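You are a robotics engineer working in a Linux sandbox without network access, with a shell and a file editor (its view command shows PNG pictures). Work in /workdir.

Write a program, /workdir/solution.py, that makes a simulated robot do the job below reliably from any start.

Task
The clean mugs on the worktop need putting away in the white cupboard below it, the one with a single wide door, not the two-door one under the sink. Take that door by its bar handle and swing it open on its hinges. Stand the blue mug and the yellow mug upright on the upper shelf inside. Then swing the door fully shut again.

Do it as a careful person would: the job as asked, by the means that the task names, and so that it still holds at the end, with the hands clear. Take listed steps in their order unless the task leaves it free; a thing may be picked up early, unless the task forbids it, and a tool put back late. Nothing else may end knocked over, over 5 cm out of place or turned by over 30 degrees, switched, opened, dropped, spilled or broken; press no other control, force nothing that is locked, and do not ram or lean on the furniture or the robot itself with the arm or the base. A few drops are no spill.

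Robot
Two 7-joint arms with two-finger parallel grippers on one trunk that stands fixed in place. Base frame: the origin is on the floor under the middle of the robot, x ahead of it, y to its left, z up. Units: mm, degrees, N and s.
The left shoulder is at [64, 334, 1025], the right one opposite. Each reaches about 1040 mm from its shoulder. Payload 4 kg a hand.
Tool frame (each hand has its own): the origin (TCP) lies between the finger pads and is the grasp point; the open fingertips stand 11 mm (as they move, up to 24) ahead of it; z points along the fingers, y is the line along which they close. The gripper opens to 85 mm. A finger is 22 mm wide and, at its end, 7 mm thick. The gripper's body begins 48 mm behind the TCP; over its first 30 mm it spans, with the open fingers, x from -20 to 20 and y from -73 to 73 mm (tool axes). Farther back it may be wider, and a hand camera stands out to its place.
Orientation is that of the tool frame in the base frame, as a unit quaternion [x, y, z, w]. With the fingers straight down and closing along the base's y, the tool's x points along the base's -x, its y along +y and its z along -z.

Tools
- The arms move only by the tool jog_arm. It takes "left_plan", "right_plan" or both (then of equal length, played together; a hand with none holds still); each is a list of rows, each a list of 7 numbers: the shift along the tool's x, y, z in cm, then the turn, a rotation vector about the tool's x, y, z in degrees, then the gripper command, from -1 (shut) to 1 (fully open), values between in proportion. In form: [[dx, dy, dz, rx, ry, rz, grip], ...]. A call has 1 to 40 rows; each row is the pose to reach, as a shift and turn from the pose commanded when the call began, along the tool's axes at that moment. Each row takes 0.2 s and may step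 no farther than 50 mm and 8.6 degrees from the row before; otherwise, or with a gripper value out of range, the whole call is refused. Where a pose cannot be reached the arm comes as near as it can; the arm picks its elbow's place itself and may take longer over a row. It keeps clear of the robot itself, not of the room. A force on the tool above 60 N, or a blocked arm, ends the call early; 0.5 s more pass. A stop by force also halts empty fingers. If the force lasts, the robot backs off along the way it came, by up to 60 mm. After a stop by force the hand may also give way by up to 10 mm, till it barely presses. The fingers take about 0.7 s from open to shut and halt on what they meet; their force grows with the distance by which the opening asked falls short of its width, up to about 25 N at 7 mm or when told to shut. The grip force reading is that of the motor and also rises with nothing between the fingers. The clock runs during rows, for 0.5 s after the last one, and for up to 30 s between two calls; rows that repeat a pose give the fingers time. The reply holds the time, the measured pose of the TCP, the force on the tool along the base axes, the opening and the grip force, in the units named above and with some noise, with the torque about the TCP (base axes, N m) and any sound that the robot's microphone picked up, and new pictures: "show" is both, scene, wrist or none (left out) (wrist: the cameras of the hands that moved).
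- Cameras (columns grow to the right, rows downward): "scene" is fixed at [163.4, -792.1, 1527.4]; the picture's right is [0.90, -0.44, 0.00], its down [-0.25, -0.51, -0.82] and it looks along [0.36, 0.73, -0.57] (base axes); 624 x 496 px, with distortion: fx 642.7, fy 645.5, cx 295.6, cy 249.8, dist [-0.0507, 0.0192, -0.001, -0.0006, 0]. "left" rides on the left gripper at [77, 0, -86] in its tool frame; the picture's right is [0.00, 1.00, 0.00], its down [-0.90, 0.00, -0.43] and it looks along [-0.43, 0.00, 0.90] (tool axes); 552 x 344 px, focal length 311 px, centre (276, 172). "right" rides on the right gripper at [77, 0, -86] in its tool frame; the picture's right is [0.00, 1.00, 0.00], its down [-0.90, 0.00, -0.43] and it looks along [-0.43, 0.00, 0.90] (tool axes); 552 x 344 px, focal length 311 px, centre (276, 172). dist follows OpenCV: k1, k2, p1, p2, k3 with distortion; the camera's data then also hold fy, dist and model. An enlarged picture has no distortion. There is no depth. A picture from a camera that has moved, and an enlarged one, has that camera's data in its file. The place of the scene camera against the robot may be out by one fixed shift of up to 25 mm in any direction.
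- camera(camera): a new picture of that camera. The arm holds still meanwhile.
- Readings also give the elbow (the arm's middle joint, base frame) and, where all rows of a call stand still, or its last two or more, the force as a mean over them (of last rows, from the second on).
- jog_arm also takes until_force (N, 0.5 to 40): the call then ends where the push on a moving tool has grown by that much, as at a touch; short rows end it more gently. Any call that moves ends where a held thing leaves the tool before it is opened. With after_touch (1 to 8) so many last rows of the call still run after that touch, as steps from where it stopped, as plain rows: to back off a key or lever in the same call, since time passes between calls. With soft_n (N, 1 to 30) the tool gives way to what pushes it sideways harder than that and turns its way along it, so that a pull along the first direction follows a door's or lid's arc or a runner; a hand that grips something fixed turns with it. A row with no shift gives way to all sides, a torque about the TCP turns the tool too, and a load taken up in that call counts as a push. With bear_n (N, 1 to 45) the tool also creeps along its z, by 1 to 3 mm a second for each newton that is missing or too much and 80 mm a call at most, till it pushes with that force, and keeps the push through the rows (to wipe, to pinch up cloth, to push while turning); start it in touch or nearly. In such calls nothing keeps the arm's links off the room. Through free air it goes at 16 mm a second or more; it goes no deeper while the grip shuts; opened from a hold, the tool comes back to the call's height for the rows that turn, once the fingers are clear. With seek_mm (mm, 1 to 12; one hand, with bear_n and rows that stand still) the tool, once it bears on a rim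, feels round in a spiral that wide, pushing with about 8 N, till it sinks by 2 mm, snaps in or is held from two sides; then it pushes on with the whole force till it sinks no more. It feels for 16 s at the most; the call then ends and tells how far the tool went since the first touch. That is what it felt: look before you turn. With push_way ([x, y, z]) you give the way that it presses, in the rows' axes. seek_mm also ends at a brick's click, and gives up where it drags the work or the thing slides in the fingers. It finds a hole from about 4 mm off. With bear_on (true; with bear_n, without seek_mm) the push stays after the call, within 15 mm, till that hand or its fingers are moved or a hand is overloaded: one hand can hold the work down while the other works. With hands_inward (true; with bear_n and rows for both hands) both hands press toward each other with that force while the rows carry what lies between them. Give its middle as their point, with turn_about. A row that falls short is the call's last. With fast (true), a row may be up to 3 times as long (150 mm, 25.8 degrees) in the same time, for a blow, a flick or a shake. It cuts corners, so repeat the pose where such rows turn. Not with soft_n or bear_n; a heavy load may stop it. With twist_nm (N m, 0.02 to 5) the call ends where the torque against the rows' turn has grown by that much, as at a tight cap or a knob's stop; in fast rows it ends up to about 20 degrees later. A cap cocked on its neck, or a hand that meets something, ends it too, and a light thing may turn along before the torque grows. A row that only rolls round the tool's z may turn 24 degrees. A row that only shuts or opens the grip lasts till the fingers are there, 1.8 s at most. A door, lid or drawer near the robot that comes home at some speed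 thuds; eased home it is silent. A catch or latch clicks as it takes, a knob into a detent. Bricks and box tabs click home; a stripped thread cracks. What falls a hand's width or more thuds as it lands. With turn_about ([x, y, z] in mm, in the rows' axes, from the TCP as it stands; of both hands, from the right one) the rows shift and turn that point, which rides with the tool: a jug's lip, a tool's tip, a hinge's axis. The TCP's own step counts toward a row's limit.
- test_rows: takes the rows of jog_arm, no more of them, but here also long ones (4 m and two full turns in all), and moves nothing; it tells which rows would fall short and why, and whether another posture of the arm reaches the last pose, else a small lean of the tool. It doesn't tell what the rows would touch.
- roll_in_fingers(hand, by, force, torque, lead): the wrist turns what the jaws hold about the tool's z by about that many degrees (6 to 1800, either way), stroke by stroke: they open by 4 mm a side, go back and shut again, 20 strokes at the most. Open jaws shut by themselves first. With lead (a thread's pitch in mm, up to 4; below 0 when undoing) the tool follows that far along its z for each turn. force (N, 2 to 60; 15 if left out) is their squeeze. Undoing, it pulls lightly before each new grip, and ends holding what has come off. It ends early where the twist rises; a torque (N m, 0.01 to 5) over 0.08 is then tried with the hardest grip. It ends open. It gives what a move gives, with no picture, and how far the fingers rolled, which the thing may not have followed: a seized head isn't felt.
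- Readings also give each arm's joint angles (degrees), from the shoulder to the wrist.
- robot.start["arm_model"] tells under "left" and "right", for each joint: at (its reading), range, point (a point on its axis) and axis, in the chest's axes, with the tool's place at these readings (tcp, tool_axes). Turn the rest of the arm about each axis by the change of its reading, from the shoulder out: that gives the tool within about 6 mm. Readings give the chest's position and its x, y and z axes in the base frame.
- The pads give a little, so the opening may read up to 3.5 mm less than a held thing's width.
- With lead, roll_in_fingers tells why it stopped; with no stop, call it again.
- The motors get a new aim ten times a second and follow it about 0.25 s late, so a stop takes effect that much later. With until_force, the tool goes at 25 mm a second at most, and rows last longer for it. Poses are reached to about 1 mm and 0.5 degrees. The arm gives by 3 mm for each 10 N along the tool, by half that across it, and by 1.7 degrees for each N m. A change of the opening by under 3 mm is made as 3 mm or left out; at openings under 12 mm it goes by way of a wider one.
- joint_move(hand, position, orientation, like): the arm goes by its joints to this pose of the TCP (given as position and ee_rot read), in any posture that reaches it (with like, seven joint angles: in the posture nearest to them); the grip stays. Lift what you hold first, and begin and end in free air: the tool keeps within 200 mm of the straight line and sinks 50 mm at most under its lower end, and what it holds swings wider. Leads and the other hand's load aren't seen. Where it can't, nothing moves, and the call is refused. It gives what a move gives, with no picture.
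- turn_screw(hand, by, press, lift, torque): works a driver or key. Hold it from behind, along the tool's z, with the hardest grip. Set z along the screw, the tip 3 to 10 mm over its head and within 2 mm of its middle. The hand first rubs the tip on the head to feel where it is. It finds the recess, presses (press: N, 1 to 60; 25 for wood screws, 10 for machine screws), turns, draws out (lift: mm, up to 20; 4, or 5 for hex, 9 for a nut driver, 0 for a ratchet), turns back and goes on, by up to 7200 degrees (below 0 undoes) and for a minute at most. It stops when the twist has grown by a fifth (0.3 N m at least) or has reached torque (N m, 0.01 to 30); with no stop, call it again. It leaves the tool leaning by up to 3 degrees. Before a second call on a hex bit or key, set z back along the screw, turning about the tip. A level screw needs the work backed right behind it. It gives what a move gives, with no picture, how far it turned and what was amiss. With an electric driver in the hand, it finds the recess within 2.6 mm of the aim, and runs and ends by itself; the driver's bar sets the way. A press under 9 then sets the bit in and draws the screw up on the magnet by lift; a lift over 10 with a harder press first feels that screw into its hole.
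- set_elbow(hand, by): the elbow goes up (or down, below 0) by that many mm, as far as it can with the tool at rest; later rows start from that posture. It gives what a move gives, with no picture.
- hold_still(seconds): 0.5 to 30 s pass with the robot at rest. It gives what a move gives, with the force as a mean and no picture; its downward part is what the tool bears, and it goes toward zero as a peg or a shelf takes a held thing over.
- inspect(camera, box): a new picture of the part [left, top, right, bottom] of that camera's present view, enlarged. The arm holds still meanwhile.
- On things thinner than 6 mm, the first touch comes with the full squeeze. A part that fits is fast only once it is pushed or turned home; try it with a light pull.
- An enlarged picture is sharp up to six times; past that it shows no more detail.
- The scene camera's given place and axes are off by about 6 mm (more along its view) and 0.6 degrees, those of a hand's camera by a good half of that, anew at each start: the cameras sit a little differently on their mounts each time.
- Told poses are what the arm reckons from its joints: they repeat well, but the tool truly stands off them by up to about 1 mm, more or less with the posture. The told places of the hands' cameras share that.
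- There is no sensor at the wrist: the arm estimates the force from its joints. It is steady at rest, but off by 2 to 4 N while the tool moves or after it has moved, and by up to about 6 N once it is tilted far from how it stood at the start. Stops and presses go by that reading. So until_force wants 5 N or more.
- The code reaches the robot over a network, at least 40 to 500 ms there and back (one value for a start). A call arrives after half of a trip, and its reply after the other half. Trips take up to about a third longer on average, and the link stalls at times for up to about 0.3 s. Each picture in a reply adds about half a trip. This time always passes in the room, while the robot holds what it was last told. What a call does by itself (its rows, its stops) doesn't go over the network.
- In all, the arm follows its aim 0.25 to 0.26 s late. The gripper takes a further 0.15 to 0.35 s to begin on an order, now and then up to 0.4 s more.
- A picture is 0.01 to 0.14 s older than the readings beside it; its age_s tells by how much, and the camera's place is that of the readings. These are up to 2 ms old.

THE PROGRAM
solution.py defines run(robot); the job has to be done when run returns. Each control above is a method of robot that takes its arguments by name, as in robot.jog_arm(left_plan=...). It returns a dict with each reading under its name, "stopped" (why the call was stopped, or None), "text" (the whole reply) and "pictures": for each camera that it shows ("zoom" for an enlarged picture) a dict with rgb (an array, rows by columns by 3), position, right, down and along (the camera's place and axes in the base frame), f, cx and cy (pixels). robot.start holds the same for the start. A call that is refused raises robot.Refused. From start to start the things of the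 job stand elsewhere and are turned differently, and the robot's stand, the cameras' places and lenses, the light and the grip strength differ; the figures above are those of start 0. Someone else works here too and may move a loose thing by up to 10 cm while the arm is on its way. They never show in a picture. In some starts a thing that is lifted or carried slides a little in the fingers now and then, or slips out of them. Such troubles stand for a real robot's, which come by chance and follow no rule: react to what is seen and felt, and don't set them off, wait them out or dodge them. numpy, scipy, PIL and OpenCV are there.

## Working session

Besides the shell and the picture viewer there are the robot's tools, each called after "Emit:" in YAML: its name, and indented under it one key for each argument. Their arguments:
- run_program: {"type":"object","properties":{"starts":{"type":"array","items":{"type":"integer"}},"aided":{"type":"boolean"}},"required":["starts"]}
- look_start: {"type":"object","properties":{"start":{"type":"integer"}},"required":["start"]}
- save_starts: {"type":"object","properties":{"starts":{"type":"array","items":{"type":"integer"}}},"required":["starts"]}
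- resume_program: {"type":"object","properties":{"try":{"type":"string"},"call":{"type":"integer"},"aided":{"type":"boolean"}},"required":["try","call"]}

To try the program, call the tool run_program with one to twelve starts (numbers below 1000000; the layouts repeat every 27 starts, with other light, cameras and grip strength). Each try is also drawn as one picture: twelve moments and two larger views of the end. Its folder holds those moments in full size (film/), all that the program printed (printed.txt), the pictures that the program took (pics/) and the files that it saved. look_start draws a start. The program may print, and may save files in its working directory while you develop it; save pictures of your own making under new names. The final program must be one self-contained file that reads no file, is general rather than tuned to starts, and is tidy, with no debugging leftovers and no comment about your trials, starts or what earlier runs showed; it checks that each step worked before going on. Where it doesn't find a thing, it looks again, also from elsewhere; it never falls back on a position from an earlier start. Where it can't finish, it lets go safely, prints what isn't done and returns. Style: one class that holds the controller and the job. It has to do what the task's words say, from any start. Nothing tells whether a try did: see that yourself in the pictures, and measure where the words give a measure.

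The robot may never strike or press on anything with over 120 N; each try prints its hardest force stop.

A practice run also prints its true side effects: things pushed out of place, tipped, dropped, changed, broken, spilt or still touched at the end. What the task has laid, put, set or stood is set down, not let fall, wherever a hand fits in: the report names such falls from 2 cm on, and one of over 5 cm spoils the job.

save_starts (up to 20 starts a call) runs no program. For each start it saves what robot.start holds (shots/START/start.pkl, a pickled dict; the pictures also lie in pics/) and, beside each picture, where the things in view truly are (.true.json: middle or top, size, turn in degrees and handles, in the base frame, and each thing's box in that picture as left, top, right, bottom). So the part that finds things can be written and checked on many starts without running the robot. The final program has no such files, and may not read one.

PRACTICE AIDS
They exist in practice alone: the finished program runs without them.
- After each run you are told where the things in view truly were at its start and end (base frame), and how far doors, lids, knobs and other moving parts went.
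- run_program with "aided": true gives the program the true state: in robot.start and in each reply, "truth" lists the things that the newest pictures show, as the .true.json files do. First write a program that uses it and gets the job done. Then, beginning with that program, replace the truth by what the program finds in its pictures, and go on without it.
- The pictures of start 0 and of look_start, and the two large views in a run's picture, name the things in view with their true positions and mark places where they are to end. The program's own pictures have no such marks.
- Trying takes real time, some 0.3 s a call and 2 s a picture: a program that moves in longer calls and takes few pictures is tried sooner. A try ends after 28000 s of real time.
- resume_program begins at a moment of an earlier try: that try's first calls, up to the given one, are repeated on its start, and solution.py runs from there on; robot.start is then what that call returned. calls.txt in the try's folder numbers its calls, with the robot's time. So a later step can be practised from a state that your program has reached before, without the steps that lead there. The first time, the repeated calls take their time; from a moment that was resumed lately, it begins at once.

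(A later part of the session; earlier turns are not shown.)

```bash
cd /workdir; cat dev/p3_job.py
```

```text
    # ---------------------------------------------------------------- looking round

    def cupboard_guesses(self):
        """Take the cupboard's frame from the first pictures; then, each time, from more views."""
        views = [self.view_of(hand, self.robot.start["pictures"][hand]) for hand in self.HANDS]
        for roll in (-170.0, -140.0, 165.0, None):
            self.cupboard = np.eye(4)
            self.cupboard, score = self.see_cupboard(views)
            for hand in self.HANDS:
                self.park(hand)
            if score > 90:
                yield
            if roll is not None:
                for hand in self.HANDS:
                    self.move_joints(hand, np.array((*self.PARKED[:6], roll)))
                    views.append(self.look(hand))

    def views_from(self, hand, stations):
        """Views of the hand's camera, one from each of the stations that it can get to."""
        self.opening[hand] = self.FULL_OPENING
        for tilt, places in stations:
            options = list(itertools.product(places, (0, 15, -15, 30, -30), self.BEARINGS))
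            goals = [self.hand_pose(place, heading, tilt) for place, heading, _ in options]
            routes = np.array([[self.gate(hand, goal), goal] for goal in goals])
            firsts = self.first_postures(hand, routes, [bearing for _, _, bearing in options])
            room = self.rehearse(hand, firsts, routes, self.FULL_OPENING)[0][:, 0]
            best = np.argmax(np.minimum(room, 25) - 0.01 * np.arange(len(room)))
            if room[best] > 5:
                self.take_posture(hand, firsts[best])
                self.travel(hand, [goals[best]])
                view = self.look(hand)
                self.travel(hand, [routes[best, 0]])
                yield view

    def find_shelf(self, hand):
        for view in self.views_from(hand, self.SHELF_STATIONS):
            self.shelf = self.see_shelf(view)
            if self.shelf is not None:
                return
        raise self.Trouble("the upper shelf is not seen")

    def find_mugs(self, hand, colours):
        """Look for these mugs over the worktop, and for those that are not there on the shelf."""
        for surface, stations in ((self.WORKTOP, self.WORKTOP_STATIONS), (self.shelf, self.SHELF_STATIONS)):
            for view in self.views_from(hand, stations):
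                for colour in set(colours) - set(self.mugs):
                    self.note_mug(colour, self.see_mug(view, colour, surface))
                if set(colours) <= set(self.mugs):
                    return

    def note_mug(self, colour, seen):
        if seen is None:
            self.mugs.pop(colour, None)
        else:
            self.mugs[colour] = seen

    def is_stowed(self, colour):
        """Whether the mug was last seen upright, wholly on the shelf."""
        mug = self.mugs.get(colour)
        if mug is None or mug[2, 3] > self.UNDERSIDE:
            return False
        return self.placed(mug, ((0, 0, 0), (40, 0, 0)))[:, 0].min() > self.SHELF_FRONT + self.MUG_RADIUS

    # ---------------------------------------------------------------- the door

    def on_bar(self, style, angle):
        """The tool's pose on the bar. It starts flat under the worktop and steepens once clear."""
        share = np.clip((angle - 5.0) / 30.0, 0, 1)
        heading = style.shut_skew + (style.open_skew - style.shut_skew) * share
        hold = self.hand_pose((*self.BAR, self.BAR_GRIP), heading, 30.0 + (style.tilt - 30.0) * share)
        return self.pose(yaw=angle) @ hold

    def bar_views(self, style, distance=100.0):
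        """Two poses from which the hand's camera sees the shut door's bar, from either side."""
        return [self.pose((0, side, 0)) @ self.backed_off(self.on_bar(style, 0), distance) for side in (-55, 55)]

    def widest_door_angle(self, hand):
        """The door swings toward the robot and has to stop short of it."""
        angles = np.arange(0.0, 83.0)
        rim = [(x, y, z) for x, y in (self.BAR, (0, self.DOOR_WIDTH), (self.DOOR_THICKNESS, self.DOOR_WIDTH))
               for z in (720, 830)]
        points = self.placed(self.poses(np.zeros((len(angles), 3)), angles), rim)
        free = np.minimum.accumulate(self.distance_to_robot(hand, points).min(axis=1)) > 17
        return angles[free].max(initial=0.0)

    def door_plans(self, hand, from_here):
        """The ways for this hand to swing the door wide open, from a new posture or its present one."""
        styles = [SimpleNamespace(hand=hand, shut_skew=shut, open_skew=wide, tilt=tilt, bearing=bearing)
                  for shut, wide, tilt, bearing in itertools.product(
                      (0, -15, 15), (0, -15, 15), (70, 80, 88), [None] if from_here else self.BEARINGS)]
        routes = []
        for style in styles:
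            views, shut = self.bar_views(style), self.on_bar(style, 0)
            lead = [self.tool(hand)] if from_here else [self.gate(hand, views[0]), *views]
            routes.append([*lead, self.backed_off(shut, 80), shut])
        firsts = (np.tile(self.joints(hand), (len(styles), 1)) if from_here
                  else self.first_postures(hand, np.array(routes), [style.bearing for style in styles]))
        room, postures = self.rehearse(hand, firsts, np.array(routes), self.BAR_OPENING)
        angles = np.linspace(0, self.widest_door_angle(hand), 25)
        for span in zip(angles, angles[1:]):
            arcs = np.array([[self.on_bar(style, angle) for angle in span] for style in styles])
            swing, postures = self.rehearse(hand, postures, arcs, 25.0, door_angles=span)
            room = np.c_[room, swing]
            if span[1] < 50:
                continue
            exits = np.array([[hold, *self.way_out(hand, hold, 80)] for hold in arcs[:, 1]])
            leaving, _ = self.rehearse(hand, postures, exits, self.BAR_OPENING, door_angles=[span[1]] * 4)
            for style, first, along in zip(styles, firsts, np.c_[room, leaving]):
                if along.min() >= (4 if from_here else 8):
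                    merit = (span[1] + 0.5 * min(along.min(), 20) + 0.1 * np.minimum(along, 30).mean()
                             - 0.05 * (abs(style.shut_skew) + abs(style.open_skew)))
                    yield SimpleNamespace(**vars(style), posture=first, angle=span[1], merit=merit)

    def plan_door(self, hands, from_here=False):
        plans = [plan for hand in hands for plan in self.door_plans(hand, from_here)]
        return max(plans, key=lambda plan: plan.merit, default=None)

    def measure_shut_door(self, plan):
        """The pose of the door, shut or nearly, from close by or else from farther off; else None."""
        self.opening[plan.hand] = self.FULL_OPENING
        for distance in (100.0, 150.0):
            views = []
            for pose in self.bar_views(plan, distance):
                self.travel(plan.hand, [pose])
                views.append(self.look(plan.hand))
            door = self.see_shut_door(views)
            if door is not None:
                return door
        return None

    def reach_door(self):
        """Bring a hand before the bar and fix the cupboard's frame by it. Gives the plan for the door."""
        for _ in self.cupboard_guesses():
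            plan = self.plan_door(self.HANDS)
            if plan is None:
                continue
            self.take_posture(plan.hand, plan.posture)
            door = self.measure_shut_door(plan)
            if door is not None:
                self.cupboard = self.cupboard @ door
                plan = self.plan_door([plan.hand], from_here=True) or plan
                plan.cupboard = self.cupboard
                return plan
            self.withdraw(plan.hand)
        raise self.Trouble("no cupboard door is found that an arm can swing")

    def before_bar(self, plan, distance=80.0):
        self.opening[plan.hand] = self.BAR_OPENING
        self.travel(plan.hand, [self.backed_off(self.on_bar(plan, self.door_angle), distance)])

    def check_door(self, plan):
        """From before the bar, see how far the door stands open. Tells whether that showed."""
        if self.door_angle < 2.5:
            self.cupboard = plan.cupboard
            door = self.measure_shut_door(plan)
            if door is not None:
                gap = self.BAR[0] - self.placed(door, [(*self.BAR, 0)])[0, 0]
                self.door_angle = np.degrees(max(gap, 0.0) / self.BAR[1])
            return door is not None
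        for distance in (80.0, 110.0):
            self.before_bar(plan, distance)
            angle = self.see_door_angle(self.look(plan.hand))
            if angle is not None:
                self.door_angle = max(angle, 0.0)
                return True
        return False

    def grip_bar(self, plan):
        """Close the fingers on the bar. Tells whether they hold it."""
        self.before_bar(plan)
        stopped = self.glide(plan.hand, [self.on_bar(plan, self.door_angle)], 10.0, until_force=12)
        return not stopped and abs(self.set_opening(plan.hand, 0.0) - 2 * self.BAR_RADIUS) < 4

    def leave_bar(self, plan):
        self.set_opening(plan.hand, self.BAR_OPENING)
        self.travel(plan.hand, [self.backed_off(self.tool(plan.hand), 80)], 20.0)

    def swing_door(self, plan, goal):
        """Lead the held bar along its arc, and fit the hinge to where the bar leads the hand.

        Gives the pose last commanded, or None if the door stuck or the bar left the fingers.
        """
        hand = plan.hand
        aim = self.cupboard @ self.tool(hand)
        while abs(goal - self.door_angle) > 0.01:
            reach, pace = (3.0, 4.0) if self.door_angle < 2 else (12.0, 16.0)
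            angle = self.door_angle + np.clip(goal - self.door_angle, -reach, reach)
            arc = [self.on_bar(plan, between) for between in np.linspace(self.door_angle, angle, 5)[1:]]
            stopped = self.glide(hand, arc, pace, np.linalg.inv(self.cupboard) @ aim)
            if abs(self.state[hand + "_grip_width"] - 2 * self.BAR_RADIUS) > 6:
                return None
            place = self.tool(hand)[:2, 3]
            if stopped:
                self.door_angle = np.degrees(np.arctan2(place[1], place[0]) - np.arctan2(*self.BAR[::-1]))
                return None
            aim, self.door_angle = self.cupboard @ arc[-1], angle
            astray = place * (1 - np.hypot(*self.BAR) / np.hypot(*place))
            self.cupboard = self.cupboard @ self.pose((*astray, 0))
            goal = min(goal, max(self.widest_door_angle(hand), self.door_angle))
        return np.linalg.inv(self.cupboard) @ aim

    def open_door(self):
        plan = self.door_plan = self.reach_door()
        for _ in range(4):
            if self.grip_bar(plan):
                self.door_shut = False
                self.swing_door(plan, plan.angle)
            self.leave_bar(plan)
            self.check_door(plan)
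            if self.door_angle > min(plan.angle, self.widest_door_angle(plan.hand)) - 4:
                break
        self.withdraw(plan.hand)
        plan.posture = self.joints(plan.hand)
        self.park(plan.hand)
        if self.door_angle < 50:
            raise self.Trouble("the door would not open")

    def shut_door(self):
        """Swing the door to and press it home, harder each time that it is not seen or heard to shut."""
        plan = self.door_plan
        self.take_posture(plan.hand, plan.posture)
        self.check_door(plan)
        for push in (20.0, 30.0, 40.0, 40.0):
            aim = self.swing_door(plan, min(1.5, self.door_angle)) if self.grip_bar(plan) else None
            clicked = False
            if aim is not None:
                self.glide(plan.hand, [self.pose((push / 2 + 2, 0, 0)) @ self.on_bar(plan, 0)], 3.0, aim,
                           until_force=push)
                clicked, self.door_angle = "click" in str(self.state.get("heard")), 0.0
            self.leave_bar(plan)
            seen = self.check_door(plan)
            self.door_shut = self.door_angle < (0.6 if clicked else 0.25) if seen else clicked
            if self.door_shut:
                break
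        self.withdraw(plan.hand)
        self.park(plan.hand)

    # ---------------------------------------------------------------- planning for the mugs

    def body_grasps(self, mug):
        """Grasps round the body, with the handle ahead of the fingertips or under the palm."""
        grasps = []
        for heading, (tilt, depth, short, (least, most), cost) in itertools.product(
                np.arange(-75.0, 76.0, 5.0), self.BODY_GRASPS):
            off = abs(self.wrapped(self.yaw_of(mug) - heading))
            if least <= off <= most:
                play = off - least if least else most - off
                axis = self.pose(mug[:3, 3] + (0, 0, self.MUG_HEIGHT - depth), heading)
                grasps.append(SimpleNamespace(
                    pose=axis @ self.hand_pose((-short, 0, 0), 0, tilt), heading=heading, handle=(least, most),
                    depth=depth, cost=cost + 0.3 * max(0, 20 - play), opening=self.FULL_OPENING, width=(72, 84),
                    pinch=False))
        return grasps

    def rim_grasps(self, mug):
        """Pinches of the wall, on the side away from the handle."""
        grasps = []
        for heading, (tilt, depth, cost) in itertools.product(np.arange(-70.0, 71.0, 10.0), self.RIM_GRASPS):
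            side = -np.sign(self.wrapped(self.yaw_of(mug) - heading)) or 1.0
            axis = self.pose(mug[:3, 3] + (0, 0, self.MUG_HEIGHT - depth), heading)
            grasps.append(SimpleNamespace(
                pose=axis @ self.hand_pose((0, 34 * side, 0), 0, tilt), heading=heading, handle=(0, 180),
                depth=depth, cost=cost, opening=36.0, width=(4, 22), pinch=True))
        return grasps

    def ways_to_shelf(self, hand, mug, heading):
        """Routes of the mug to places on the shelf, each with its cost."""
        yaw, outside, depth = self.yaw_of(mug), self.OUTSIDE + 10, 125.0
        if mug[2, 3] < self.UNDERSIDE:
            for y, turn in itertools.product((0, -40, 40), (0, -20, 20)):
                goal = self.pose((depth, mug[1, 3] + y, mug[2, 3]), yaw + turn)
                yield [self.raised(mug, 18), self.raised(goal, 18), goal], 0.02 * abs(y) + 0.03 * abs(turn)
            return
        places = [170.0, 245.0, 395.0, 470.0]
        if any(map(self.is_stowed, self.COLOURS)):
            places.append(320.0)        # the first mug leaves the middle free for the second
        for lift, y, facing, slant in itertools.product((30.0, 125.0), places, (-30, -10, 10, 30), (0, 1)):
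            turned = yaw + facing - heading
            entry = y - 0.6 * np.tan(np.radians(facing)) * (depth - outside)
            level = mug[2, 3] + lift
            drawn = (self.pose((outside, entry, level), turned) if slant
                     else self.pose((outside, mug[1, 3], level), yaw))
            route = [self.raised(mug, lift), drawn, self.pose((outside, entry, level - 30), turned),
                     self.pose((outside, entry, self.shelf + 45), turned),
                     self.pose((depth, y, self.shelf + 40), turned), self.pose((depth, y, self.shelf), turned)]
            yield route, 0.05 * lift + 0.03 * abs(facing)

    def ways_to_turn(self, hand, mug, heading):
        """Routes that set the mug back on the worktop with its handle turned away from the arm."""
        shoulder = self.placed(np.linalg.inv(self.cupboard), self.shoulders[hand][None])[0]
        places = [mug[:2, 3]] + [(45.0, y) for y in (70.0, 130.0, 190.0, 250.0)]
        for (x, y), facing in itertools.product(places, np.arange(-70.0, 71.0, 10.0)):
            turned = self.yaw_of(mug) + facing - heading
            away = np.degrees(np.arctan2(y - shoulder[1], x - shoulder[0])) * 0.7
            goal = self.pose((x, y, mug[2, 3]), turned)
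            if x > 0 and mug[2, 3] > self.UNDERSIDE:
                yield ([self.raised(mug, 18), self.raised(goal, 18), goal],
                       0.4 * max(30, abs(self.wrapped(turned - away))) + 0.01 * np.hypot(*(mug[:2, 3] - (x, y))))

    def way_in(self, hand, grasp):
        """The poses that lead to the first look at a mug: before the grasp, with the fingers over its rim."""
        return self.way_out(hand, self.raised(grasp.pose, 12))[::-1]

    def plan_picks(self, hand, colour, grasps):
        """The best few ways for this hand to come at the mug."""
        picks = [SimpleNamespace(hand=hand, colour=colour, mug=self.mugs[colour], grasp=grasp, bearing=bearing)
                 for grasp in grasps for bearing in self.BEARINGS]
        routes = np.array([[*self.way_in(hand, pick.grasp), self.backed_off(pick.grasp.pose, 60), pick.grasp.pose]
                           for pick in picks])
        firsts = self.first_postures(hand, routes, [pick.bearing for pick in picks])
        room, lasts = self.rehearse(hand, firsts, routes, grasps[0].opening, but=colour)
        for pick, first, last, least in zip(picks, firsts, lasts, room.min(axis=1)):
            pick.posture, pick.at_mug, pick.room = first, last, least
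            pick.grip = np.linalg.inv(pick.grasp.pose) @ pick.mug
            pick.cost = pick.grasp.cost + 0.05 * abs(pick.grasp.heading) + 0.02 * abs(pick.bearing[0])
        picks = [pick for pick in picks if pick.room >= 5]
        return sorted(picks, key=lambda pick: pick.cost - min(pick.room, 20))[:12]

    def plan_transfer(self, colour, grasps, ways):
        """The best hand, grasp and route for a mug, or None."""
        mug, best = self.mugs[colour], None
        for hand in self.HANDS if grasps else ():
            plans = [SimpleNamespace(**{**vars(pick), "route": route, "cost": pick.cost + cost})
                     for pick in self.plan_picks(hand, colour, grasps)
                     for route, cost in ways(hand, mug, pick.grasp.heading)]
            plans.sort(key=lambda plan: plan.cost - min(plan.room, 20))
            while plans and (best is None or min(plans[0].room, 20) - plans[0].cost > best.merit + 1):
                batch, plans = plans[:120], plans[120:]
                grips = np.array([plan.grip for plan in batch])
                carries = np.array([[mug, *plan.route] for plan in batch]) @ np.linalg.inv(grips)[:, None]
                carrying, ends = self.rehearse(hand, np.array([plan.at_mug for plan in batch]), carries,
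                                               grasps[0].opening, but=colour, grips=grips)
                exits = np.array([[tool, *self.way_out(hand, tool)] for tool in carries[:, -1]])
                leaving, _ = self.rehearse(hand, ends, exits, grasps[0].opening, but=colour)
                for plan, least in zip(batch, np.c_[carrying, leaving].min(axis=1)):
                    plan.room = min(plan.room, least)
                    plan.merit = min(plan.room, 20) - plan.cost
                    if plan.room >= 5 and (best is None or plan.merit > best.merit):
                        best = plan
        return best

    def next_plan(self, colours):
        """For a mug that can go straight to the shelf; failing that, for one to be turned first."""
        for grasps, ways in ((self.body_grasps, self.ways_to_shelf), (self.body_grasps, self.ways_to_turn),
                             (self.rim_grasps, self.ways_to_turn)):
            plans = [self.plan_transfer(colour, grasps(self.mugs[colour]), ways) for colour in colours]
            if any(plans):
                return max(filter(None, plans), key=lambda plan: plan.merit)
        return None

    # ---------------------------------------------------------------- moving the mugs

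    def still_suits(self, plan):
        """Look at the mugs from before the grasp. Tells whether they stand as the plan has them."""
        view, suits = self.look(plan.hand), True
        for colour, mug in list(self.mugs.items()):
            if abs(mug[2, 3] - plan.mug[2, 3]) > self.MUG_HEIGHT:
                continue
            seen = self.see_mug(view, colour, mug[2, 3], self.yaw_of(mug))
            moved = seen is not None and np.linalg.norm(seen[:3, 3] - mug[:3, 3]) > 15
            if moved or colour == plan.colour:
                self.note_mug(colour, seen)
                suits = suits and seen is not None and not moved
        if not suits:
            return False
        yaw, (least, most) = self.yaw_of(self.mugs[plan.colour]), plan.grasp.handle
        return (least - 3 <= abs(self.wrapped(yaw - plan.grasp.heading)) <= most + 3
                and abs(self.wrapped(yaw - self.yaw_of(plan.mug))) < 20)

    def close_in(self, plan):
        """Bring the open fingers round the mug, steering by its rim. Tells whether they got there."""
        hand, colour = plan.hand, plan.colour
        self.opening[hand] = plan.grasp.opening
        for distance, pace in ((60, 15.0), (0, 8.0), (0, 4.0)):
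            mug = self.mugs[colour]
            grasp = self.pose(mug[:3, 3] - plan.mug[:3, 3]) @ plan.grasp.pose
            stopped = self.glide(hand, [self.backed_off(grasp, distance)], pace, until_force=10)
            seen = None if stopped else self.see_mouth(self.look(hand), colour, mug)
            self.note_mug(colour, seen)
            if seen is None:
                return False
            if distance == 0 and np.linalg.norm(seen[:3, 3] - mug[:3, 3]) < 5:
                return True
        return False

    def pick_up(self, plan):
        """Approach the mug, looking again on the way, and grip it. Tells whether it is held."""
        hand, grasp = plan.hand, plan.grasp
        self.take_posture(hand, plan.posture)
        self.opening[hand] = self.FULL_OPENING
        way = self.way_in(hand, grasp)
        self.travel(hand, way[1:], 25.0)
        if self.still_suits(plan) and self.close_in(plan):
            if grasp.width[0] < self.set_opening(hand, 0.0) < grasp.width[1]:
                tool, plan.slide = self.tool(hand), 0.0
                plan.mouth = np.linalg.inv(tool) @ self.pose(
                    self.mugs[plan.colour][:3, 3] + (0, 0, self.MUG_HEIGHT), grasp.heading)
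                plan.mouth[1, 3] = 0.0          # the fingers centre it
                plan.route[0] = self.raised(tool @ plan.grip, plan.route[0][2, 3] - plan.mug[2, 3])
                return True
            self.set_opening(hand, grasp.opening)
            self.note_mug(plan.colour, None)
        self.travel(hand, way[::-1], 20.0)
        return False

    def holds(self, plan):
        return self.opening[plan.hand] == 0 and self.state[plan.hand + "_grip_width"] > plan.grasp.width[0]

    def check_grip(self, plan):
        """Look at the mug in the hand, and note how far it has slid down since it was gripped."""
        if self.holds(plan) and not plan.grasp.pinch:
            slide = self.see_slide(self.look(plan.hand), plan.colour, self.tool(plan.hand) @ plan.mouth)
            plan.slide = plan.slide if slide is None else slide

    def surface_under(self, mug):
        """The height of the worktop or shelf under a mug at this pose; None if it is over neither."""
        surface, front = ((self.WORKTOP, -self.OVERHANG) if mug[2, 3] > self.UNDERSIDE
                          else (self.shelf, self.SHELF_FRONT))
        return surface if mug[0, 3] > front + 15 else None

    def move_mug(self, plan, goal):
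        """Take the held mug to a pose, higher if it has slid far. Tells whether it is there and still held."""
        spare = 12.0 if goal[2, 3] > self.UNDERSIDE else 22.0
        tool = self.raised(goal, max(0.0, plan.slide - spare)) @ np.linalg.inv(plan.grip)
        return self.holds(plan) and self.arrives(plan.hand, [tool], 25.0) and self.holds(plan)

    def carry(self, plan):
        """Take the held mug along its route and set it down.

        It is put back if it meets something, or if it slides far before it is on its way down.
        """
        route, passed = plan.route[:-1], []
        leg = self.interpolated(np.array([route[:2]]), 5.0)[0][0]
        if leg[0, 0, 3] > 45 and leg[-1, 0, 3] < 0 and leg[0, 2, 3] < self.WORKTOP + self.MUG_HEIGHT:
            route.insert(1, leg[np.argmax(leg[:, 0, 3] < 20)])      # a last look before it leaves the worktop
        for waypoint in route:
            if not self.move_mug(plan, waypoint):
                break
            passed.append(waypoint)
            self.check_grip(plan)
            if plan.slide > min(20, plan.grasp.depth) and waypoint[2, 3] > self.UNDERSIDE:
                break
        else:
            if self.set_down(plan, plan.route[-1]):
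                return
        self.put_back(plan, passed or route[:1])

    def put_back(self, plan, passed):
        """Go back through the poses passed to the last one over the surface the mug came from, and set it down."""
        surface = plan.mug[2, 3]
        last = max(index for index, pose in enumerate(passed) if index == 0 or self.surface_under(pose) == surface)
        if np.linalg.norm((self.tool(plan.hand) @ plan.grip - passed[last])[:2, 3]) > 15:
            for pose in passed[last:][::-1]:
                self.move_mug(plan, pose)
        self.set_down(plan, self.raised(passed[last], surface - passed[last][2, 3]))

    def set_down(self, plan, goal):
        """Lower the held mug until the surface bears it. Tells whether it does."""
        below = self.raised(goal, -18) @ np.linalg.inv(plan.grip)
        for _ in range(3):
            if not (self.holds(plan) and self.glide(plan.hand, [below], 5.0, until_force=8) and self.holds(plan)):
                return False
            self.check_grip(plan)
            if (self.tool(plan.hand) @ plan.grip)[2, 3] - plan.slide < goal[2, 3] + 12:
                return True
        return False

    def let_go(self, plan):
        """Open the fingers, withdraw, and see where the mug stands."""
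        hand, tool = plan.hand, self.tool(plan.hand)
        mug = tool @ plan.grip
        surface = self.surface_under(mug)
        if self.holds(plan) and (surface is None or mug[2, 3] > surface + 50):
            raise self.Trouble(f"the {plan.colour} mug cannot be set down")
        self.set_opening(hand, plan.grasp.opening)
        self.note_mug(plan.colour, None)
        if surface is None:
            self.withdraw(hand)
            return
        if surface == self.shelf:
            tool = self.raised(tool, surface - mug[2, 3])       # the way out as it was rehearsed
        back, *onward = self.way_out(hand, tool)
        self.travel(hand, [back], 12.0)
        if plan.grasp.pinch:
            self.set_opening(hand, self.FULL_OPENING)
        self.note_mug(plan.colour, self.see_mug(self.look(hand), plan.colour, surface, self.yaw_of(mug)))
        self.travel(hand, onward, 30.0)

    def stow_mugs(self):
        hand = self.HANDS[self.door_plan.hand == "left"]
        self.find_shelf(hand)
        wanted = list(self.COLOURS)
        for _ in range(14):
            if not set(wanted) <= set(self.mugs):
                self.find_mugs(hand, wanted)
            self.park(hand)
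            wanted = [colour for colour in wanted if colour in self.mugs and not self.is_stowed(colour)]
            plan = self.next_plan(wanted)
            if plan is None:
                return
            hand = plan.hand
            try:
                if self.pick_up(plan):
                    self.carry(plan)
                    self.let_go(plan)
            except self.Trouble:
                if self.holds(plan):
                    raise
                self.note_mug(plan.colour, None)
                self.feel_way_out(hand)
        self.park(hand)

    # ---------------------------------------------------------------- the job

    def feel_way_out(self, hand):
        """After a mishap: withdraw slowly from wherever the hand is, and stop at a touch."""
        tool = self.tool(hand)
        if any(self.glide(hand, self.way_out(hand, self.tool(hand), distance), 5.0, until_force=15) is None
               for distance in (60.0 if tool[0, 3] > self.OUTSIDE / 2 else 0.0, 0.0)):
            return
        raise self.Trouble(f"the {hand} hand is caught")

    def clear_hands(self):
        """After a failure: let go of the bar and lift the hands away. A mug that hangs in one is not dropped."""
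        for hand in self.HANDS:
            width = self.state[hand + "_grip_width"]
            if self.opening[hand] == 0 and width > self.MUG_RADIUS:
                print(f"The {hand} hand still holds a mug.")
            elif self.tool(hand)[2, 3] < self.WORKTOP + 200:
                try:
                    self.set_opening(hand, max(width, self.BAR_OPENING))
                    self.feel_way_out(hand)
                except (self.Trouble, self.robot.Refused) as trouble:
                    print(f"The {hand} hand is not clear: {trouble}")

    def run(self):
        try:
            self.open_door()
            self.stow_mugs()
            self.shut_door()
        except (self.Trouble, self.robot.Refused) as trouble:
            print(f"Stopped: {trouble}")
            self.clear_hands()
        undone = [f"the {colour} mug is not seen on the upper shelf" for colour in self.COLOURS
                  if not self.is_stowed(colour)] + ["the door is not shut"] * (not self.door_shut)
        print("Not done: " + "; ".join(undone) if undone else "Both mugs are on the upper shelf and the door is shut.")


def run(robot):
    MugStower(robot).run()
```

```bash
cd /workdir; cat dev/p2_see.py; cat dev/log.py; cat dev/build.sh
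```

```text
    # ---------------------------------------------------------------- pictures

    def look(self, camera):
        return self.view_of(camera, self.robot.camera(camera=camera)["pictures"][camera])

    def view_of(self, camera, picture):
        """A picture with its camera. Its light is on a log scale, and NaN where fingers hide the room."""
        lens = np.array([[picture["f"], 0, picture["cx"]], [0, picture.get("fy", picture["f"]), picture["cy"]],
                         [0, 0, 1]])
        rgb = cv2.undistort(picture["rgb"], lens, np.array(picture.get("dist", np.zeros(5)), float))
        view = SimpleNamespace(lens=lens, place=self.pose(picture["position"]), light=np.log(rgb + np.float32(8)))
        view.place[:3, :3] = np.transpose([picture["right"], picture["down"], picture["along"]])
        if camera in self.HANDS:
            view.place[:3, 3] += (self.cupboard @ self.tool(camera))[:3, :3] @ self.camera_shift(camera, view)
            view.light[self.finger_mask(camera, view)] = np.nan
        view.grey, view.pale = view.light.mean(axis=-1), view.light[..., 2] - view.light[..., 0]
        return view

    def camera_shift(self, hand, view):
        """How far a hand's camera sits off its told place, as the open pads show in its first pictures."""
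        pictures = self.pad_pictures[hand]
        if len(pictures) < 4 and self.state[hand + "_grip_width"] > self.FULL_OPENING - 1:
            pictures.append(cv2.GaussianBlur(view.light, (0, 0), 0.8))
            light, tool, pads = np.mean(pictures, axis=0), self.tool(hand), []
            for side in (-1, 1):
                corners = np.array([(-11, 42.5, -20), (-11, 42.5, 11), (11, 42.5, 11), (11, 49.5, 11)]) * (1, side, 1)
                u, v = self.projected(view, tool, [(0, 42.5 * side, -8)])[0].astype(int)
                shade = np.median(light[v - 8:v + 9, u - 8:u + 9], axis=(0, 1))
                unlike = np.tanh(np.linalg.norm(light - shade, axis=-1) / 0.4)
                pads.append((side * unlike, [self.line(*edge, 1.5) for edge in zip(corners, corners[1:])]))

            def fit(shifts, reach):
                tools = tool @ self.poses(-shifts)
                return sum(np.nansum(self.step(view, unlike, tools, np.vstack(edges[:2]), reach), axis=1)
                           + 2 * self.tally(self.step(view, light, tools, edges[2], reach), 0.8)
                           for unlike, edges in pads) - 0.03 * np.sum(shifts ** 2, axis=1)
            self.shifts[hand] = self.searched(fit, (0, 0, 0), (10, 10, 10), (1, 1, 1))[0]
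        return self.shifts[hand]

    def finger_mask(self, hand, view):
        inner = self.state[hand + "_grip_width"] / 2
        tip = 25 - 13 * (inner / 42.5) ** 2
        pad = itertools.product((-12, 12), (inner - 1, inner + 10), (tip, tip - 42))
        back = itertools.product((-9, 9), (inner + 8, inner + 16), (tip - 6, tip - 42))
        links = itertools.product((-20, 20), (inner, inner + 18), (tip - 39, tip - 50))
        arms = itertools.product((-20, 20), (inner + 10, inner + 48), (tip - 54, tip - 62))
        mask = np.zeros(view.light.shape[:2], np.uint8)
        for part, side in itertools.product([list(pad), list(back), list(links), list(arms)], (-1, 1)):
            corners = self.projected(view, self.tool(hand), np.multiply(part, (1, side, 1)))
            cv2.fillConvexPoly(mask, cv2.convexHull(corners.round().astype(np.int32)), 1)
        return mask > 0

    def projected(self, view, poses, points):
        """Pixels of points given in the frame of a pose, or of each of a stack of poses."""
        seen = self.placed(np.linalg.inv(view.place) @ self.cupboard @ poses, points)
        return seen @ view.lens[:2].T / np.where(seen[..., 2:] > 10, seen[..., 2:], np.nan)

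    def eye(self, view):
        return (np.linalg.inv(self.cupboard) @ view.place)[:3, 3]

    def across(self, view, image, poses, curve, offsets):
        """The image along a curve, for each pose; one array for each offset to the curve's left."""
        pixels = self.projected(view, poses, curve)
        along = np.diff(pixels, axis=1)
        left = along[..., ::-1] * (1, -1) / (np.linalg.norm(along, axis=-1, keepdims=True) + 1e-6)
        spots = [np.nan_to_num(pixels[:, 1:] - along / 2 + left * offset, nan=-9.0) for offset in offsets]
        return [cv2.remap(image, spot.astype(np.float32), None, cv2.INTER_LINEAR, borderValue=(np.nan,) * 3)
                for spot in spots]

    def step(self, view, image, poses, curve, reach):
        """How much brighter the image is on the left of the curve; for colours, how different."""
        left, right = self.across(view, image, poses, curve, (reach, -reach))
        return left - right if image.ndim == 2 else np.linalg.norm(left - right, axis=-1)

    def ridge(self, view, image, poses, curve, reach):
        """How much brighter the image is on the curve than beside it."""
        left, middle, right = self.across(view, image, poses, curve, (reach + 2, 0, -reach - 2))
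        return middle - (left + right) / 2

    @staticmethod
    def tally(responses, scale):
        """The count of the pieces of a curve that respond by the scale or more."""
        return np.nansum(np.tanh(responses / scale), axis=1)

    @staticmethod
    def line(start, end, spacing):
        return np.linspace(start, end, int(np.linalg.norm(np.subtract(end, start)) / spacing) + 2)

    @staticmethod
    def circle(radius, height):
        angles = np.linspace(0, 2 * np.pi, 49)
        return np.c_[radius * np.cos(angles), radius * np.sin(angles), np.full(49, height)]

    @staticmethod
    def searched(fit, centre, spans, steps):
        """Where fit(candidates, reach in pixels) is best: on a wide grid, then on finer ones."""
        steps = np.array(steps, float)
        for reach in (4.0, 3.0, 2.0, 1.5):
            counts = np.round(spans / np.maximum(steps, 1e-9))
            axes = [step * np.arange(-count, count + 1) for count, step in zip(counts, steps)]
            grid = centre + np.stack(np.meshgrid(*axes), axis=-1).reshape(-1, len(axes))
            scores = np.concatenate([fit(grid[first:first + 4000], reach) for first in range(0, len(grid), 4000)])
            centre, spans, steps = grid[np.argmax(scores)], 1.5 * steps, steps / 2
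        return centre, scores.max()

    # ---------------------------------------------------------------- seeing the cupboard

    def front_fit(self, view):
        """A measure of how well the edges of the counter's front fit the view, for poses of the cupboard."""
        thin = cv2.morphologyEx(np.nan_to_num(view.grey, nan=4.0), cv2.MORPH_BLACKHAT, np.ones((7, 7)))
        thin = np.where(np.isnan(view.grey), np.nan, cv2.GaussianBlur(thin, (0, 0), 1.2))
        foot = self.line((0, 1400, self.DOOR_BOTTOM), (0, 40, self.DOOR_BOTTOM), 25)
        end = self.line((0, self.COUNTER_END, 20), (0, self.COUNTER_END, 800), 25)
        edge = self.line((-self.OVERHANG, 0, self.UNDERSIDE), (-self.OVERHANG, 1200, self.UNDERSIDE), 25)
        slits = [self.line((2, y, 180), (2, y, 800), 25) for y in self.DOOR_GAPS]
        bars = [self.line((x, y, low), (x, y, high), 12) for x, y, low, high in
                ((*self.BAR, *self.BAR_ENDS), *self.SINK_BARS)]

        def fit(poses, reach):
            return (self.tally(self.step(view, view.pale, poses, foot, reach), 0.2)
                    + self.tally(self.step(view, view.grey, poses, end, reach), 0.4)
                    + self.tally(self.step(view, view.grey, poses, edge, reach), 0.3) / 2
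                    + sum(self.tally(self.ridge(view, thin, poses, slit, reach), 0.06) for slit in slits + bars))
        return fit

    def see_cupboard(self, views):
        """The cupboard's frame and how well it fits, from the foot of the doors and the edges above it."""
        def frames(guesses):
            return self.poses(0 * guesses, guesses[:, 2]) @ self.poses(guesses * (1, 1, 0))

        yaws, distances = np.arange(-85.0, 86.0), np.arange(250.0, 1150.0, 6.0)
        foot = self.line((0, 900, self.DOOR_BOTTOM), (0, -900, self.DOOR_BOTTOM), 35)
        lines = frames(np.array([(distance, 0, yaw) for yaw in yaws for distance in distances]))
        support = sum(self.tally(self.step(view, view.pale, lines, foot, 3), 0.2)
                      for view in views).reshape(len(yaws), -1)
        peaks = np.argwhere(support == ndimage.maximum_filter(support, 9))
        fits = [self.front_fit(view) for view in views]
        found = [self.searched(lambda guesses, reach: sum(fit(frames(guesses), reach) for fit in fits),
                               (distances[column], -200, yaws[row]), (8, 1000, 0), (8, 5, 1))
                 for row, column in sorted(peaks, key=lambda peak: -support[tuple(peak)])[:8]]
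        best, score = max(found, key=lambda result: result[1])
        return frames(best[None])[0], score

    def bar_fit(self, view, doors):
        """The share of the bar that shows, for poses of the shut door. It mirrors the brown floor."""
        sight = self.eye(view)[:2] - self.BAR
        side = np.array((-sight[1], sight[0], 0)) / np.hypot(*sight)
        axis = self.line((*self.BAR, self.BAR_ENDS[0] + 4), (*self.BAR, self.BAR_ENDS[1] - 6), 5)
        bands = [self.across(view, view.pale, doors, axis + offset * side, (0,))[0] for offset in (-8, -3, 3, 8)]
        return self.tally(np.minimum(bands[0] - bands[1], bands[3] - bands[2]), 0.1) / len(axis)

    def see_shut_door(self, views):
        """The shut door's pose, from close views of its bar. None if the bar does not show."""
        def doors(guesses):
            about_bar = self.poses((*self.BAR, 0) + guesses * (1, 1, 0), guesses[:, 2])
            return about_bar @ self.pose((*np.negative(self.BAR), 0))

        fronts = [self.front_fit(view) for view in views]
        best, _ = self.searched(
            lambda guesses, reach: sum(front(doors(guesses), reach) + 80 * self.bar_fit(view, doors(guesses))
                                       for view, front in zip(views, fronts)), (0, 0, 0), (30, 30, 1.5), (2, 2, 0.75))
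        door = doors(best[None])
        return door[0] if np.mean([self.bar_fit(view, door) for view in views]) > 0.45 else None

    def see_door_angle(self, view):
        """The open door's angle, from the outline of its top seen from above. None if that does not show."""
        back, wide, top = self.DOOR_THICKNESS, self.DOOR_WIDTH - 2, self.DOOR_TOP
        corners = ((back, 480, top), (back, wide, top), (0, wide, top), (0, 480, top))
        edges = [self.line(*ends, 3) for ends in zip(corners, corners[1:])]

        def fit(guesses, reach):
            doors = self.poses(0 * guesses, guesses[:, 2]) @ self.poses(guesses * (0, 1, 0))
            return sum(self.tally(self.step(view, view.light[..., 2], doors, edge, reach), 0.5) for edge in edges)
        (_, _, angle), score = self.searched(fit, (0, 0, self.door_angle), (0, 8, 12), (0, 1, 0.1))
        self.parts = score
        return angle if score > 22 else None

    def see_shelf(self, view):
        """The height of the upper shelf, from its front and the dark seams at its sides; else None."""
        right, left = self.INNER_WALLS
        seams = [self.line((80, y, 0), (450, y, 0), 6) for y in (right, left)]
        edges = [self.line((self.SHELF_FRONT, left - 40, z), (self.SHELF_FRONT, right + 40, z), 8)
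                 for z in (0, -self.SHELF_THICKNESS)]

        def fit(places, _):
            shelves = self.poses(places)
            return (sum(self.tally(-self.ridge(view, view.grey, shelves, seam, 3), 0.25) for seam in seams)
                    + sum(self.tally(self.step(view, view.grey, shelves, edge, 1.5), 0.2) for edge in edges))
        place, score = self.searched(fit, (0, 0, self.UNDERSIDE - 300), (0, 15, 220), (0, 3, 2))
        self.parts = score
        return place[2] if score > 60 else None

    # ---------------------------------------------------------------- seeing the mugs

    @staticmethod
    def tint(view, colour):
        """How strongly each pixel has the colour, against the greys round it. Above 1 it is a mug's glaze."""
        chroma = np.diff(cv2.GaussianBlur(view.light, (0, 0), 0.7), axis=-1)
        greys = chroma[np.abs(chroma).max(axis=-1) < 0.25]
        green, blue = np.moveaxis(chroma - (np.median(greys, axis=0) if len(greys) else 0), -1, 0)
        if colour == "blue":
            return (blue - 0.55 * np.maximum(green - 0.1, 0)) / 0.12
        return (-blue - 3 * np.maximum(np.abs(green + 0.1) - 0.15, 0)) / 0.36

    def mug_outline(self, view, mug):
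        """Which pixels the glaze of a mug at this pose would cover."""
        canvas = np.zeros(view.grey.shape, np.uint8)
        handle = [(reach, 0, height) for reach, height in self.MUG_HANDLE]
        top, foot, opening, handle = (
            np.nan_to_num(16 * self.projected(view, mug, points), nan=-1e5).astype(np.int32) for points in (
                self.circle(self.MUG_RADIUS, self.MUG_HEIGHT), self.circle(self.MUG_RADIUS - 2, 2),
                self.circle(self.MUG_RIM - 0.5, self.MUG_HEIGHT), handle))
        width = 11 * view.lens[0, 0] / np.linalg.norm(self.eye(view) - self.placed(mug, [(60, 0, 60)]))
        cv2.polylines(canvas, [handle], False, 1, max(1, round(width)), shift=4)
        cv2.fillConvexPoly(canvas, cv2.convexHull(np.vstack([top, foot])), 1, shift=4)
        cv2.fillConvexPoly(canvas, opening, 0, shift=4)
        return canvas

    def handle_fit(self, view, mugs):
        """How well the handle's sides show, where the mug itself does not hide them."""
        bow = np.array([(reach, 0, height) for reach, height in self.MUG_HANDLE[1:6]], float)
        bow = np.vstack([self.line(*ends, 3) for ends in zip(bow, bow[1:] - (0, 0, 0.1))])
        sights = self.placed(np.linalg.inv(mugs), [self.eye(view)]) - bow[1:]
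        sights *= (self.MUG_HEIGHT - bow[1:, 2:]) / sights[..., 2:]
        passing = np.min([np.linalg.norm((bow[1:] + share * sights)[..., :2], axis=-1)
                          for share in np.linspace(0, 1, 8)], axis=0)
        return sum(self.tally(self.step(view, view.light, mugs, bow + (0, side, 0), 2.0)
                              * (passing > self.MUG_RADIUS + 3), 0.6) for side in (-6, 6))

    def rim_fit(self, view, tint, mugs, reach):
        """How well the rim, white inside a thin line of glaze, fits the view."""
        rim = self.circle(self.MUG_RIM, self.MUG_HEIGHT)
        outside, line, inside = self.across(view, view.light, mugs, rim, (-reach - 1, 0, reach + 1))
        contrast = np.maximum(np.linalg.norm(inside - line, axis=-1), np.linalg.norm(inside - outside, axis=-1) / 2)
        return (self.tally(contrast - 0.06, 0.35) + self.tally(self.ridge(view, tint, mugs, rim, reach), 0.4)) / 2

    def see_mug(self, view, colour, surface, yaw=None):
        """The pose of the mug of this colour, standing upright on a surface at that height; else None.

        yaw is where its handle was last seen to point; it counts where the view leaves that open.
        """
        tint = self.tint(view, colour)
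        glaze = np.nan_to_num(np.clip(2 * tint - 2, -1, 1)).astype(np.float32)
        _, labels, stats, centres = cv2.connectedComponentsWithStats(
            cv2.morphologyEx(np.uint8(glaze > 0), cv2.MORPH_CLOSE, np.ones((5, 5))))
        camera, found = np.linalg.inv(self.cupboard) @ view.place, []
        for label in 1 + np.argsort(-stats[1:, cv2.CC_STAT_AREA])[:3]:
            sight = camera[:3, :3] @ np.linalg.solve(view.lens, (*centres[label], 1))
            depth = (surface + 55 - camera[2, 3]) / sight[2]
            if 0 < depth < 1000 and stats[label, cv2.CC_STAT_AREA] * (depth / view.lens[0, 0]) ** 2 > 400:
                mug = self.fitted_mug(view, tint, glaze, (*(camera[:3, 3] + depth * sight)[:2], surface), yaw)
                drawn, seen = (self.mug_outline(view, mug) > 0) & (glaze != 0), (labels == label) & (glaze > 0)
                overlap = np.sum(drawn & (glaze > 0)) / max(np.sum(drawn | seen), 1)
                found.append((overlap, self.rim_fit(view, tint, mug[None], 2.0)[0], mug))
        overlap, rim, mug = max(found, key=lambda result: result[0] * result[1], default=(0, 0, None))
        self.overlap = overlap; self.rim = rim
        return mug if overlap > 0.42 and rim > 15 else None

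    def fitted_mug(self, view, tint, glaze, place, last_yaw):
        """Fit the mug's outline to a patch of glaze, then its rim to the edges, then its handle."""
        def cover(mugs):
            pixel = np.linalg.norm(self.eye(view) - place) / view.lens[0, 0]
            return pixel ** 2 * np.array([cv2.copyTo(glaze, self.mug_outline(view, mug)).sum() for mug in mugs])

        def best_yaw(pace):
            yaws = np.arange(0.0, 360.0, pace)
            mugs = self.poses([place] * len(yaws), yaws)
            known = 0 if last_yaw is None else 200 * np.exp(-(self.wrapped(yaws - last_yaw) / 15) ** 2)
            return yaws[np.argmax(cover(mugs) + 20 * self.handle_fit(view, mugs) + known)]

        yaw = last_yaw or 0.0
        for pace in (14, 5, 2):
            places = np.add(place, [(x * pace, y * pace, 0) for x in range(-3, 4) for y in range(-3, 4)])
            place = places[np.argmax(cover(self.poses(places, yaw)))]
            yaw = best_yaw(10)
        place = place + self.searched(lambda shifts, reach: self.rim_fit(view, tint, self.poses(place + shifts), reach),
                                      (0, 0, 0), (6, 6, 0), (1, 1, 0))[0]
        return self.pose(place, best_yaw(2))

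    def see_mouth(self, view, colour, expected):
        """The pose of a mug that stands right before the camera, from its rim; else None."""
        tint = self.tint(view, colour)
        shift, score = self.searched(lambda shifts, reach: self.rim_fit(view, tint, self.poses(shifts) @ expected, reach),
                                     (0, 0, 0), (14, 14, 0), (1, 1, 0))
        self.parts = score
        return self.pose(shift) @ expected if score > 13 else None

    def see_slide(self, view, colour, mouth):
        """How far a held mug has slid down, from its rim and the dark bottom inside; else None.

        mouth is where the middle of its rim would be had it not, with x along the hand's heading.
        """
        tint, bottom = self.tint(view, colour), self.circle(*self.MUG_BOTTOM)

        def fit(guesses, reach):
            mugs = mouth @ self.poses(guesses[:, :3], guesses[:, 3], "y") @ self.pose((0, 0, -self.MUG_HEIGHT))
            return (self.rim_fit(view, tint, mugs, reach)
                    - 0.3 * self.tally(self.step(view, view.grey, mugs, bottom, reach), 0.3))
        (ahead, _, up, pitch), score = self.searched(fit, (0, 0, -19, 0), (18, 2, 25, 15), (1.2, 2, 2, 5))
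        self.parts = ahead, up, pitch, score
        return -up if score > 15 else None


import pickle as _pk, time as _tm
import builtins as _b
_T=open('trace.txt','w')
def print(*a):
    _b.print(*a,file=_T,flush=True)
    if not str(a[0]).startswith(('  ','>','<')): _b.print(*a)
np.set_printoptions(precision=1,suppress=True,linewidth=200)
class _Proxy:
    def __init__(s,robot): s._r=robot; s.start=robot.start; s.Refused=robot.Refused; s.n=0; s.log=[('start',{},robot.start)]
    def __getattr__(s,name):
        f=getattr(s._r,name)
        def call(**kw):
            s.n+=1
            try: r=f(**kw)
            except s.Refused as e: print('REFUSED',s.n,name,e); raise
            r['cupboard']=s.m.cupboard; s.log.append((name,kw,r))
            h=kw.get('hand') or ('left' if 'left_plan' in kw else 'right' if 'right_plan' in kw else None)
            if h and name!='test_rows':
                extra=[l for l in r['text'].split('\n') if not l.startswith(('left_','right_','time','chest','left joints','right joints'))]
                print('  ',s.n,name[:3],h[0],'t',r['time'],'p',r[h+'_position'],'F',r[h+'_ft_force'],'w',r[h+'_grip_width'],'q',[round(v) for v in r[h+'_joint angles']],' | '.join(extra)[:160])
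            return r
        return call
def score(self,name):
    if name=='see_mug': return '[%.2f %.0f]'%(self.overlap,self.rim)
    if name in('see_mouth','see_shelf','see_slide','see_door_angle'): return str(np.array(self.parts))
    return ''
def _trace(name):
    f=getattr(MugStower,name,None)
    if f is None: return
    def g(self,*a,**k):
        t=_tm.process_time(); print('>',name,*[x for x in a if isinstance(x,(str,list)) and len(str(x))<40]); r=f(self,*a,**k)
        if isinstance(r,SimpleNamespace):
            d={k:(np.round(v,1) if isinstance(v,(float,np.ndarray)) else v) for k,v in vars(r).items() if k not in('route','grip','grasp','pick','mug','at_mug','cupboard')}
            if hasattr(r,'grasp'): d.update(heading=r.grasp.heading,opening=r.grasp.opening,gcost=round(r.grasp.cost,1),goal=r.route[-1][:3,3].round(),lift=r.route[0][2,3])
            print('<',name,' '.join(f'{k}={v}' for k,v in d.items()),'cpu %.1f'%(_tm.process_time()-t))
        elif isinstance(r,np.ndarray) and r.shape==(4,4): print('<',name,r[:3,3],'yaw %.1f lean %.1f'%(self.yaw_of(r),self.lean_of(r)),score(self,name))
        elif isinstance(r,tuple): print('<',name,r[0][:3,3],'yaw %.1f'%self.yaw_of(r[0]),r[1])
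        elif r is not None or name.startswith('see'): print('<',name,r,score(self,name),'door %.2f'%self.door_angle if name=='check_door' else '')
        return r
    setattr(MugStower,name,g)
for _n in 'see_cupboard measure_shut_door plan_door open_door shut_door check_door see_door_angle find_shelf see_shelf find_mugs next_plan pick_up still_suits close_in carry see_slide put_back feel_way_out set_down let_go see_mug see_mouth withdraw grip_bar'.split(): _trace(_n)
def run(robot):
    p=_Proxy(robot)
    p.m=MugStower(p)
    try: p.m.run()
    finally: _pk.dump(p.log,open('log.pkl','wb'))
cd /workdir; cat dev/p1_head.py dev/p2_see.py dev/p3_job.py > dev/sol.py; cat dev/sol.py dev/log.py > solution.py
```

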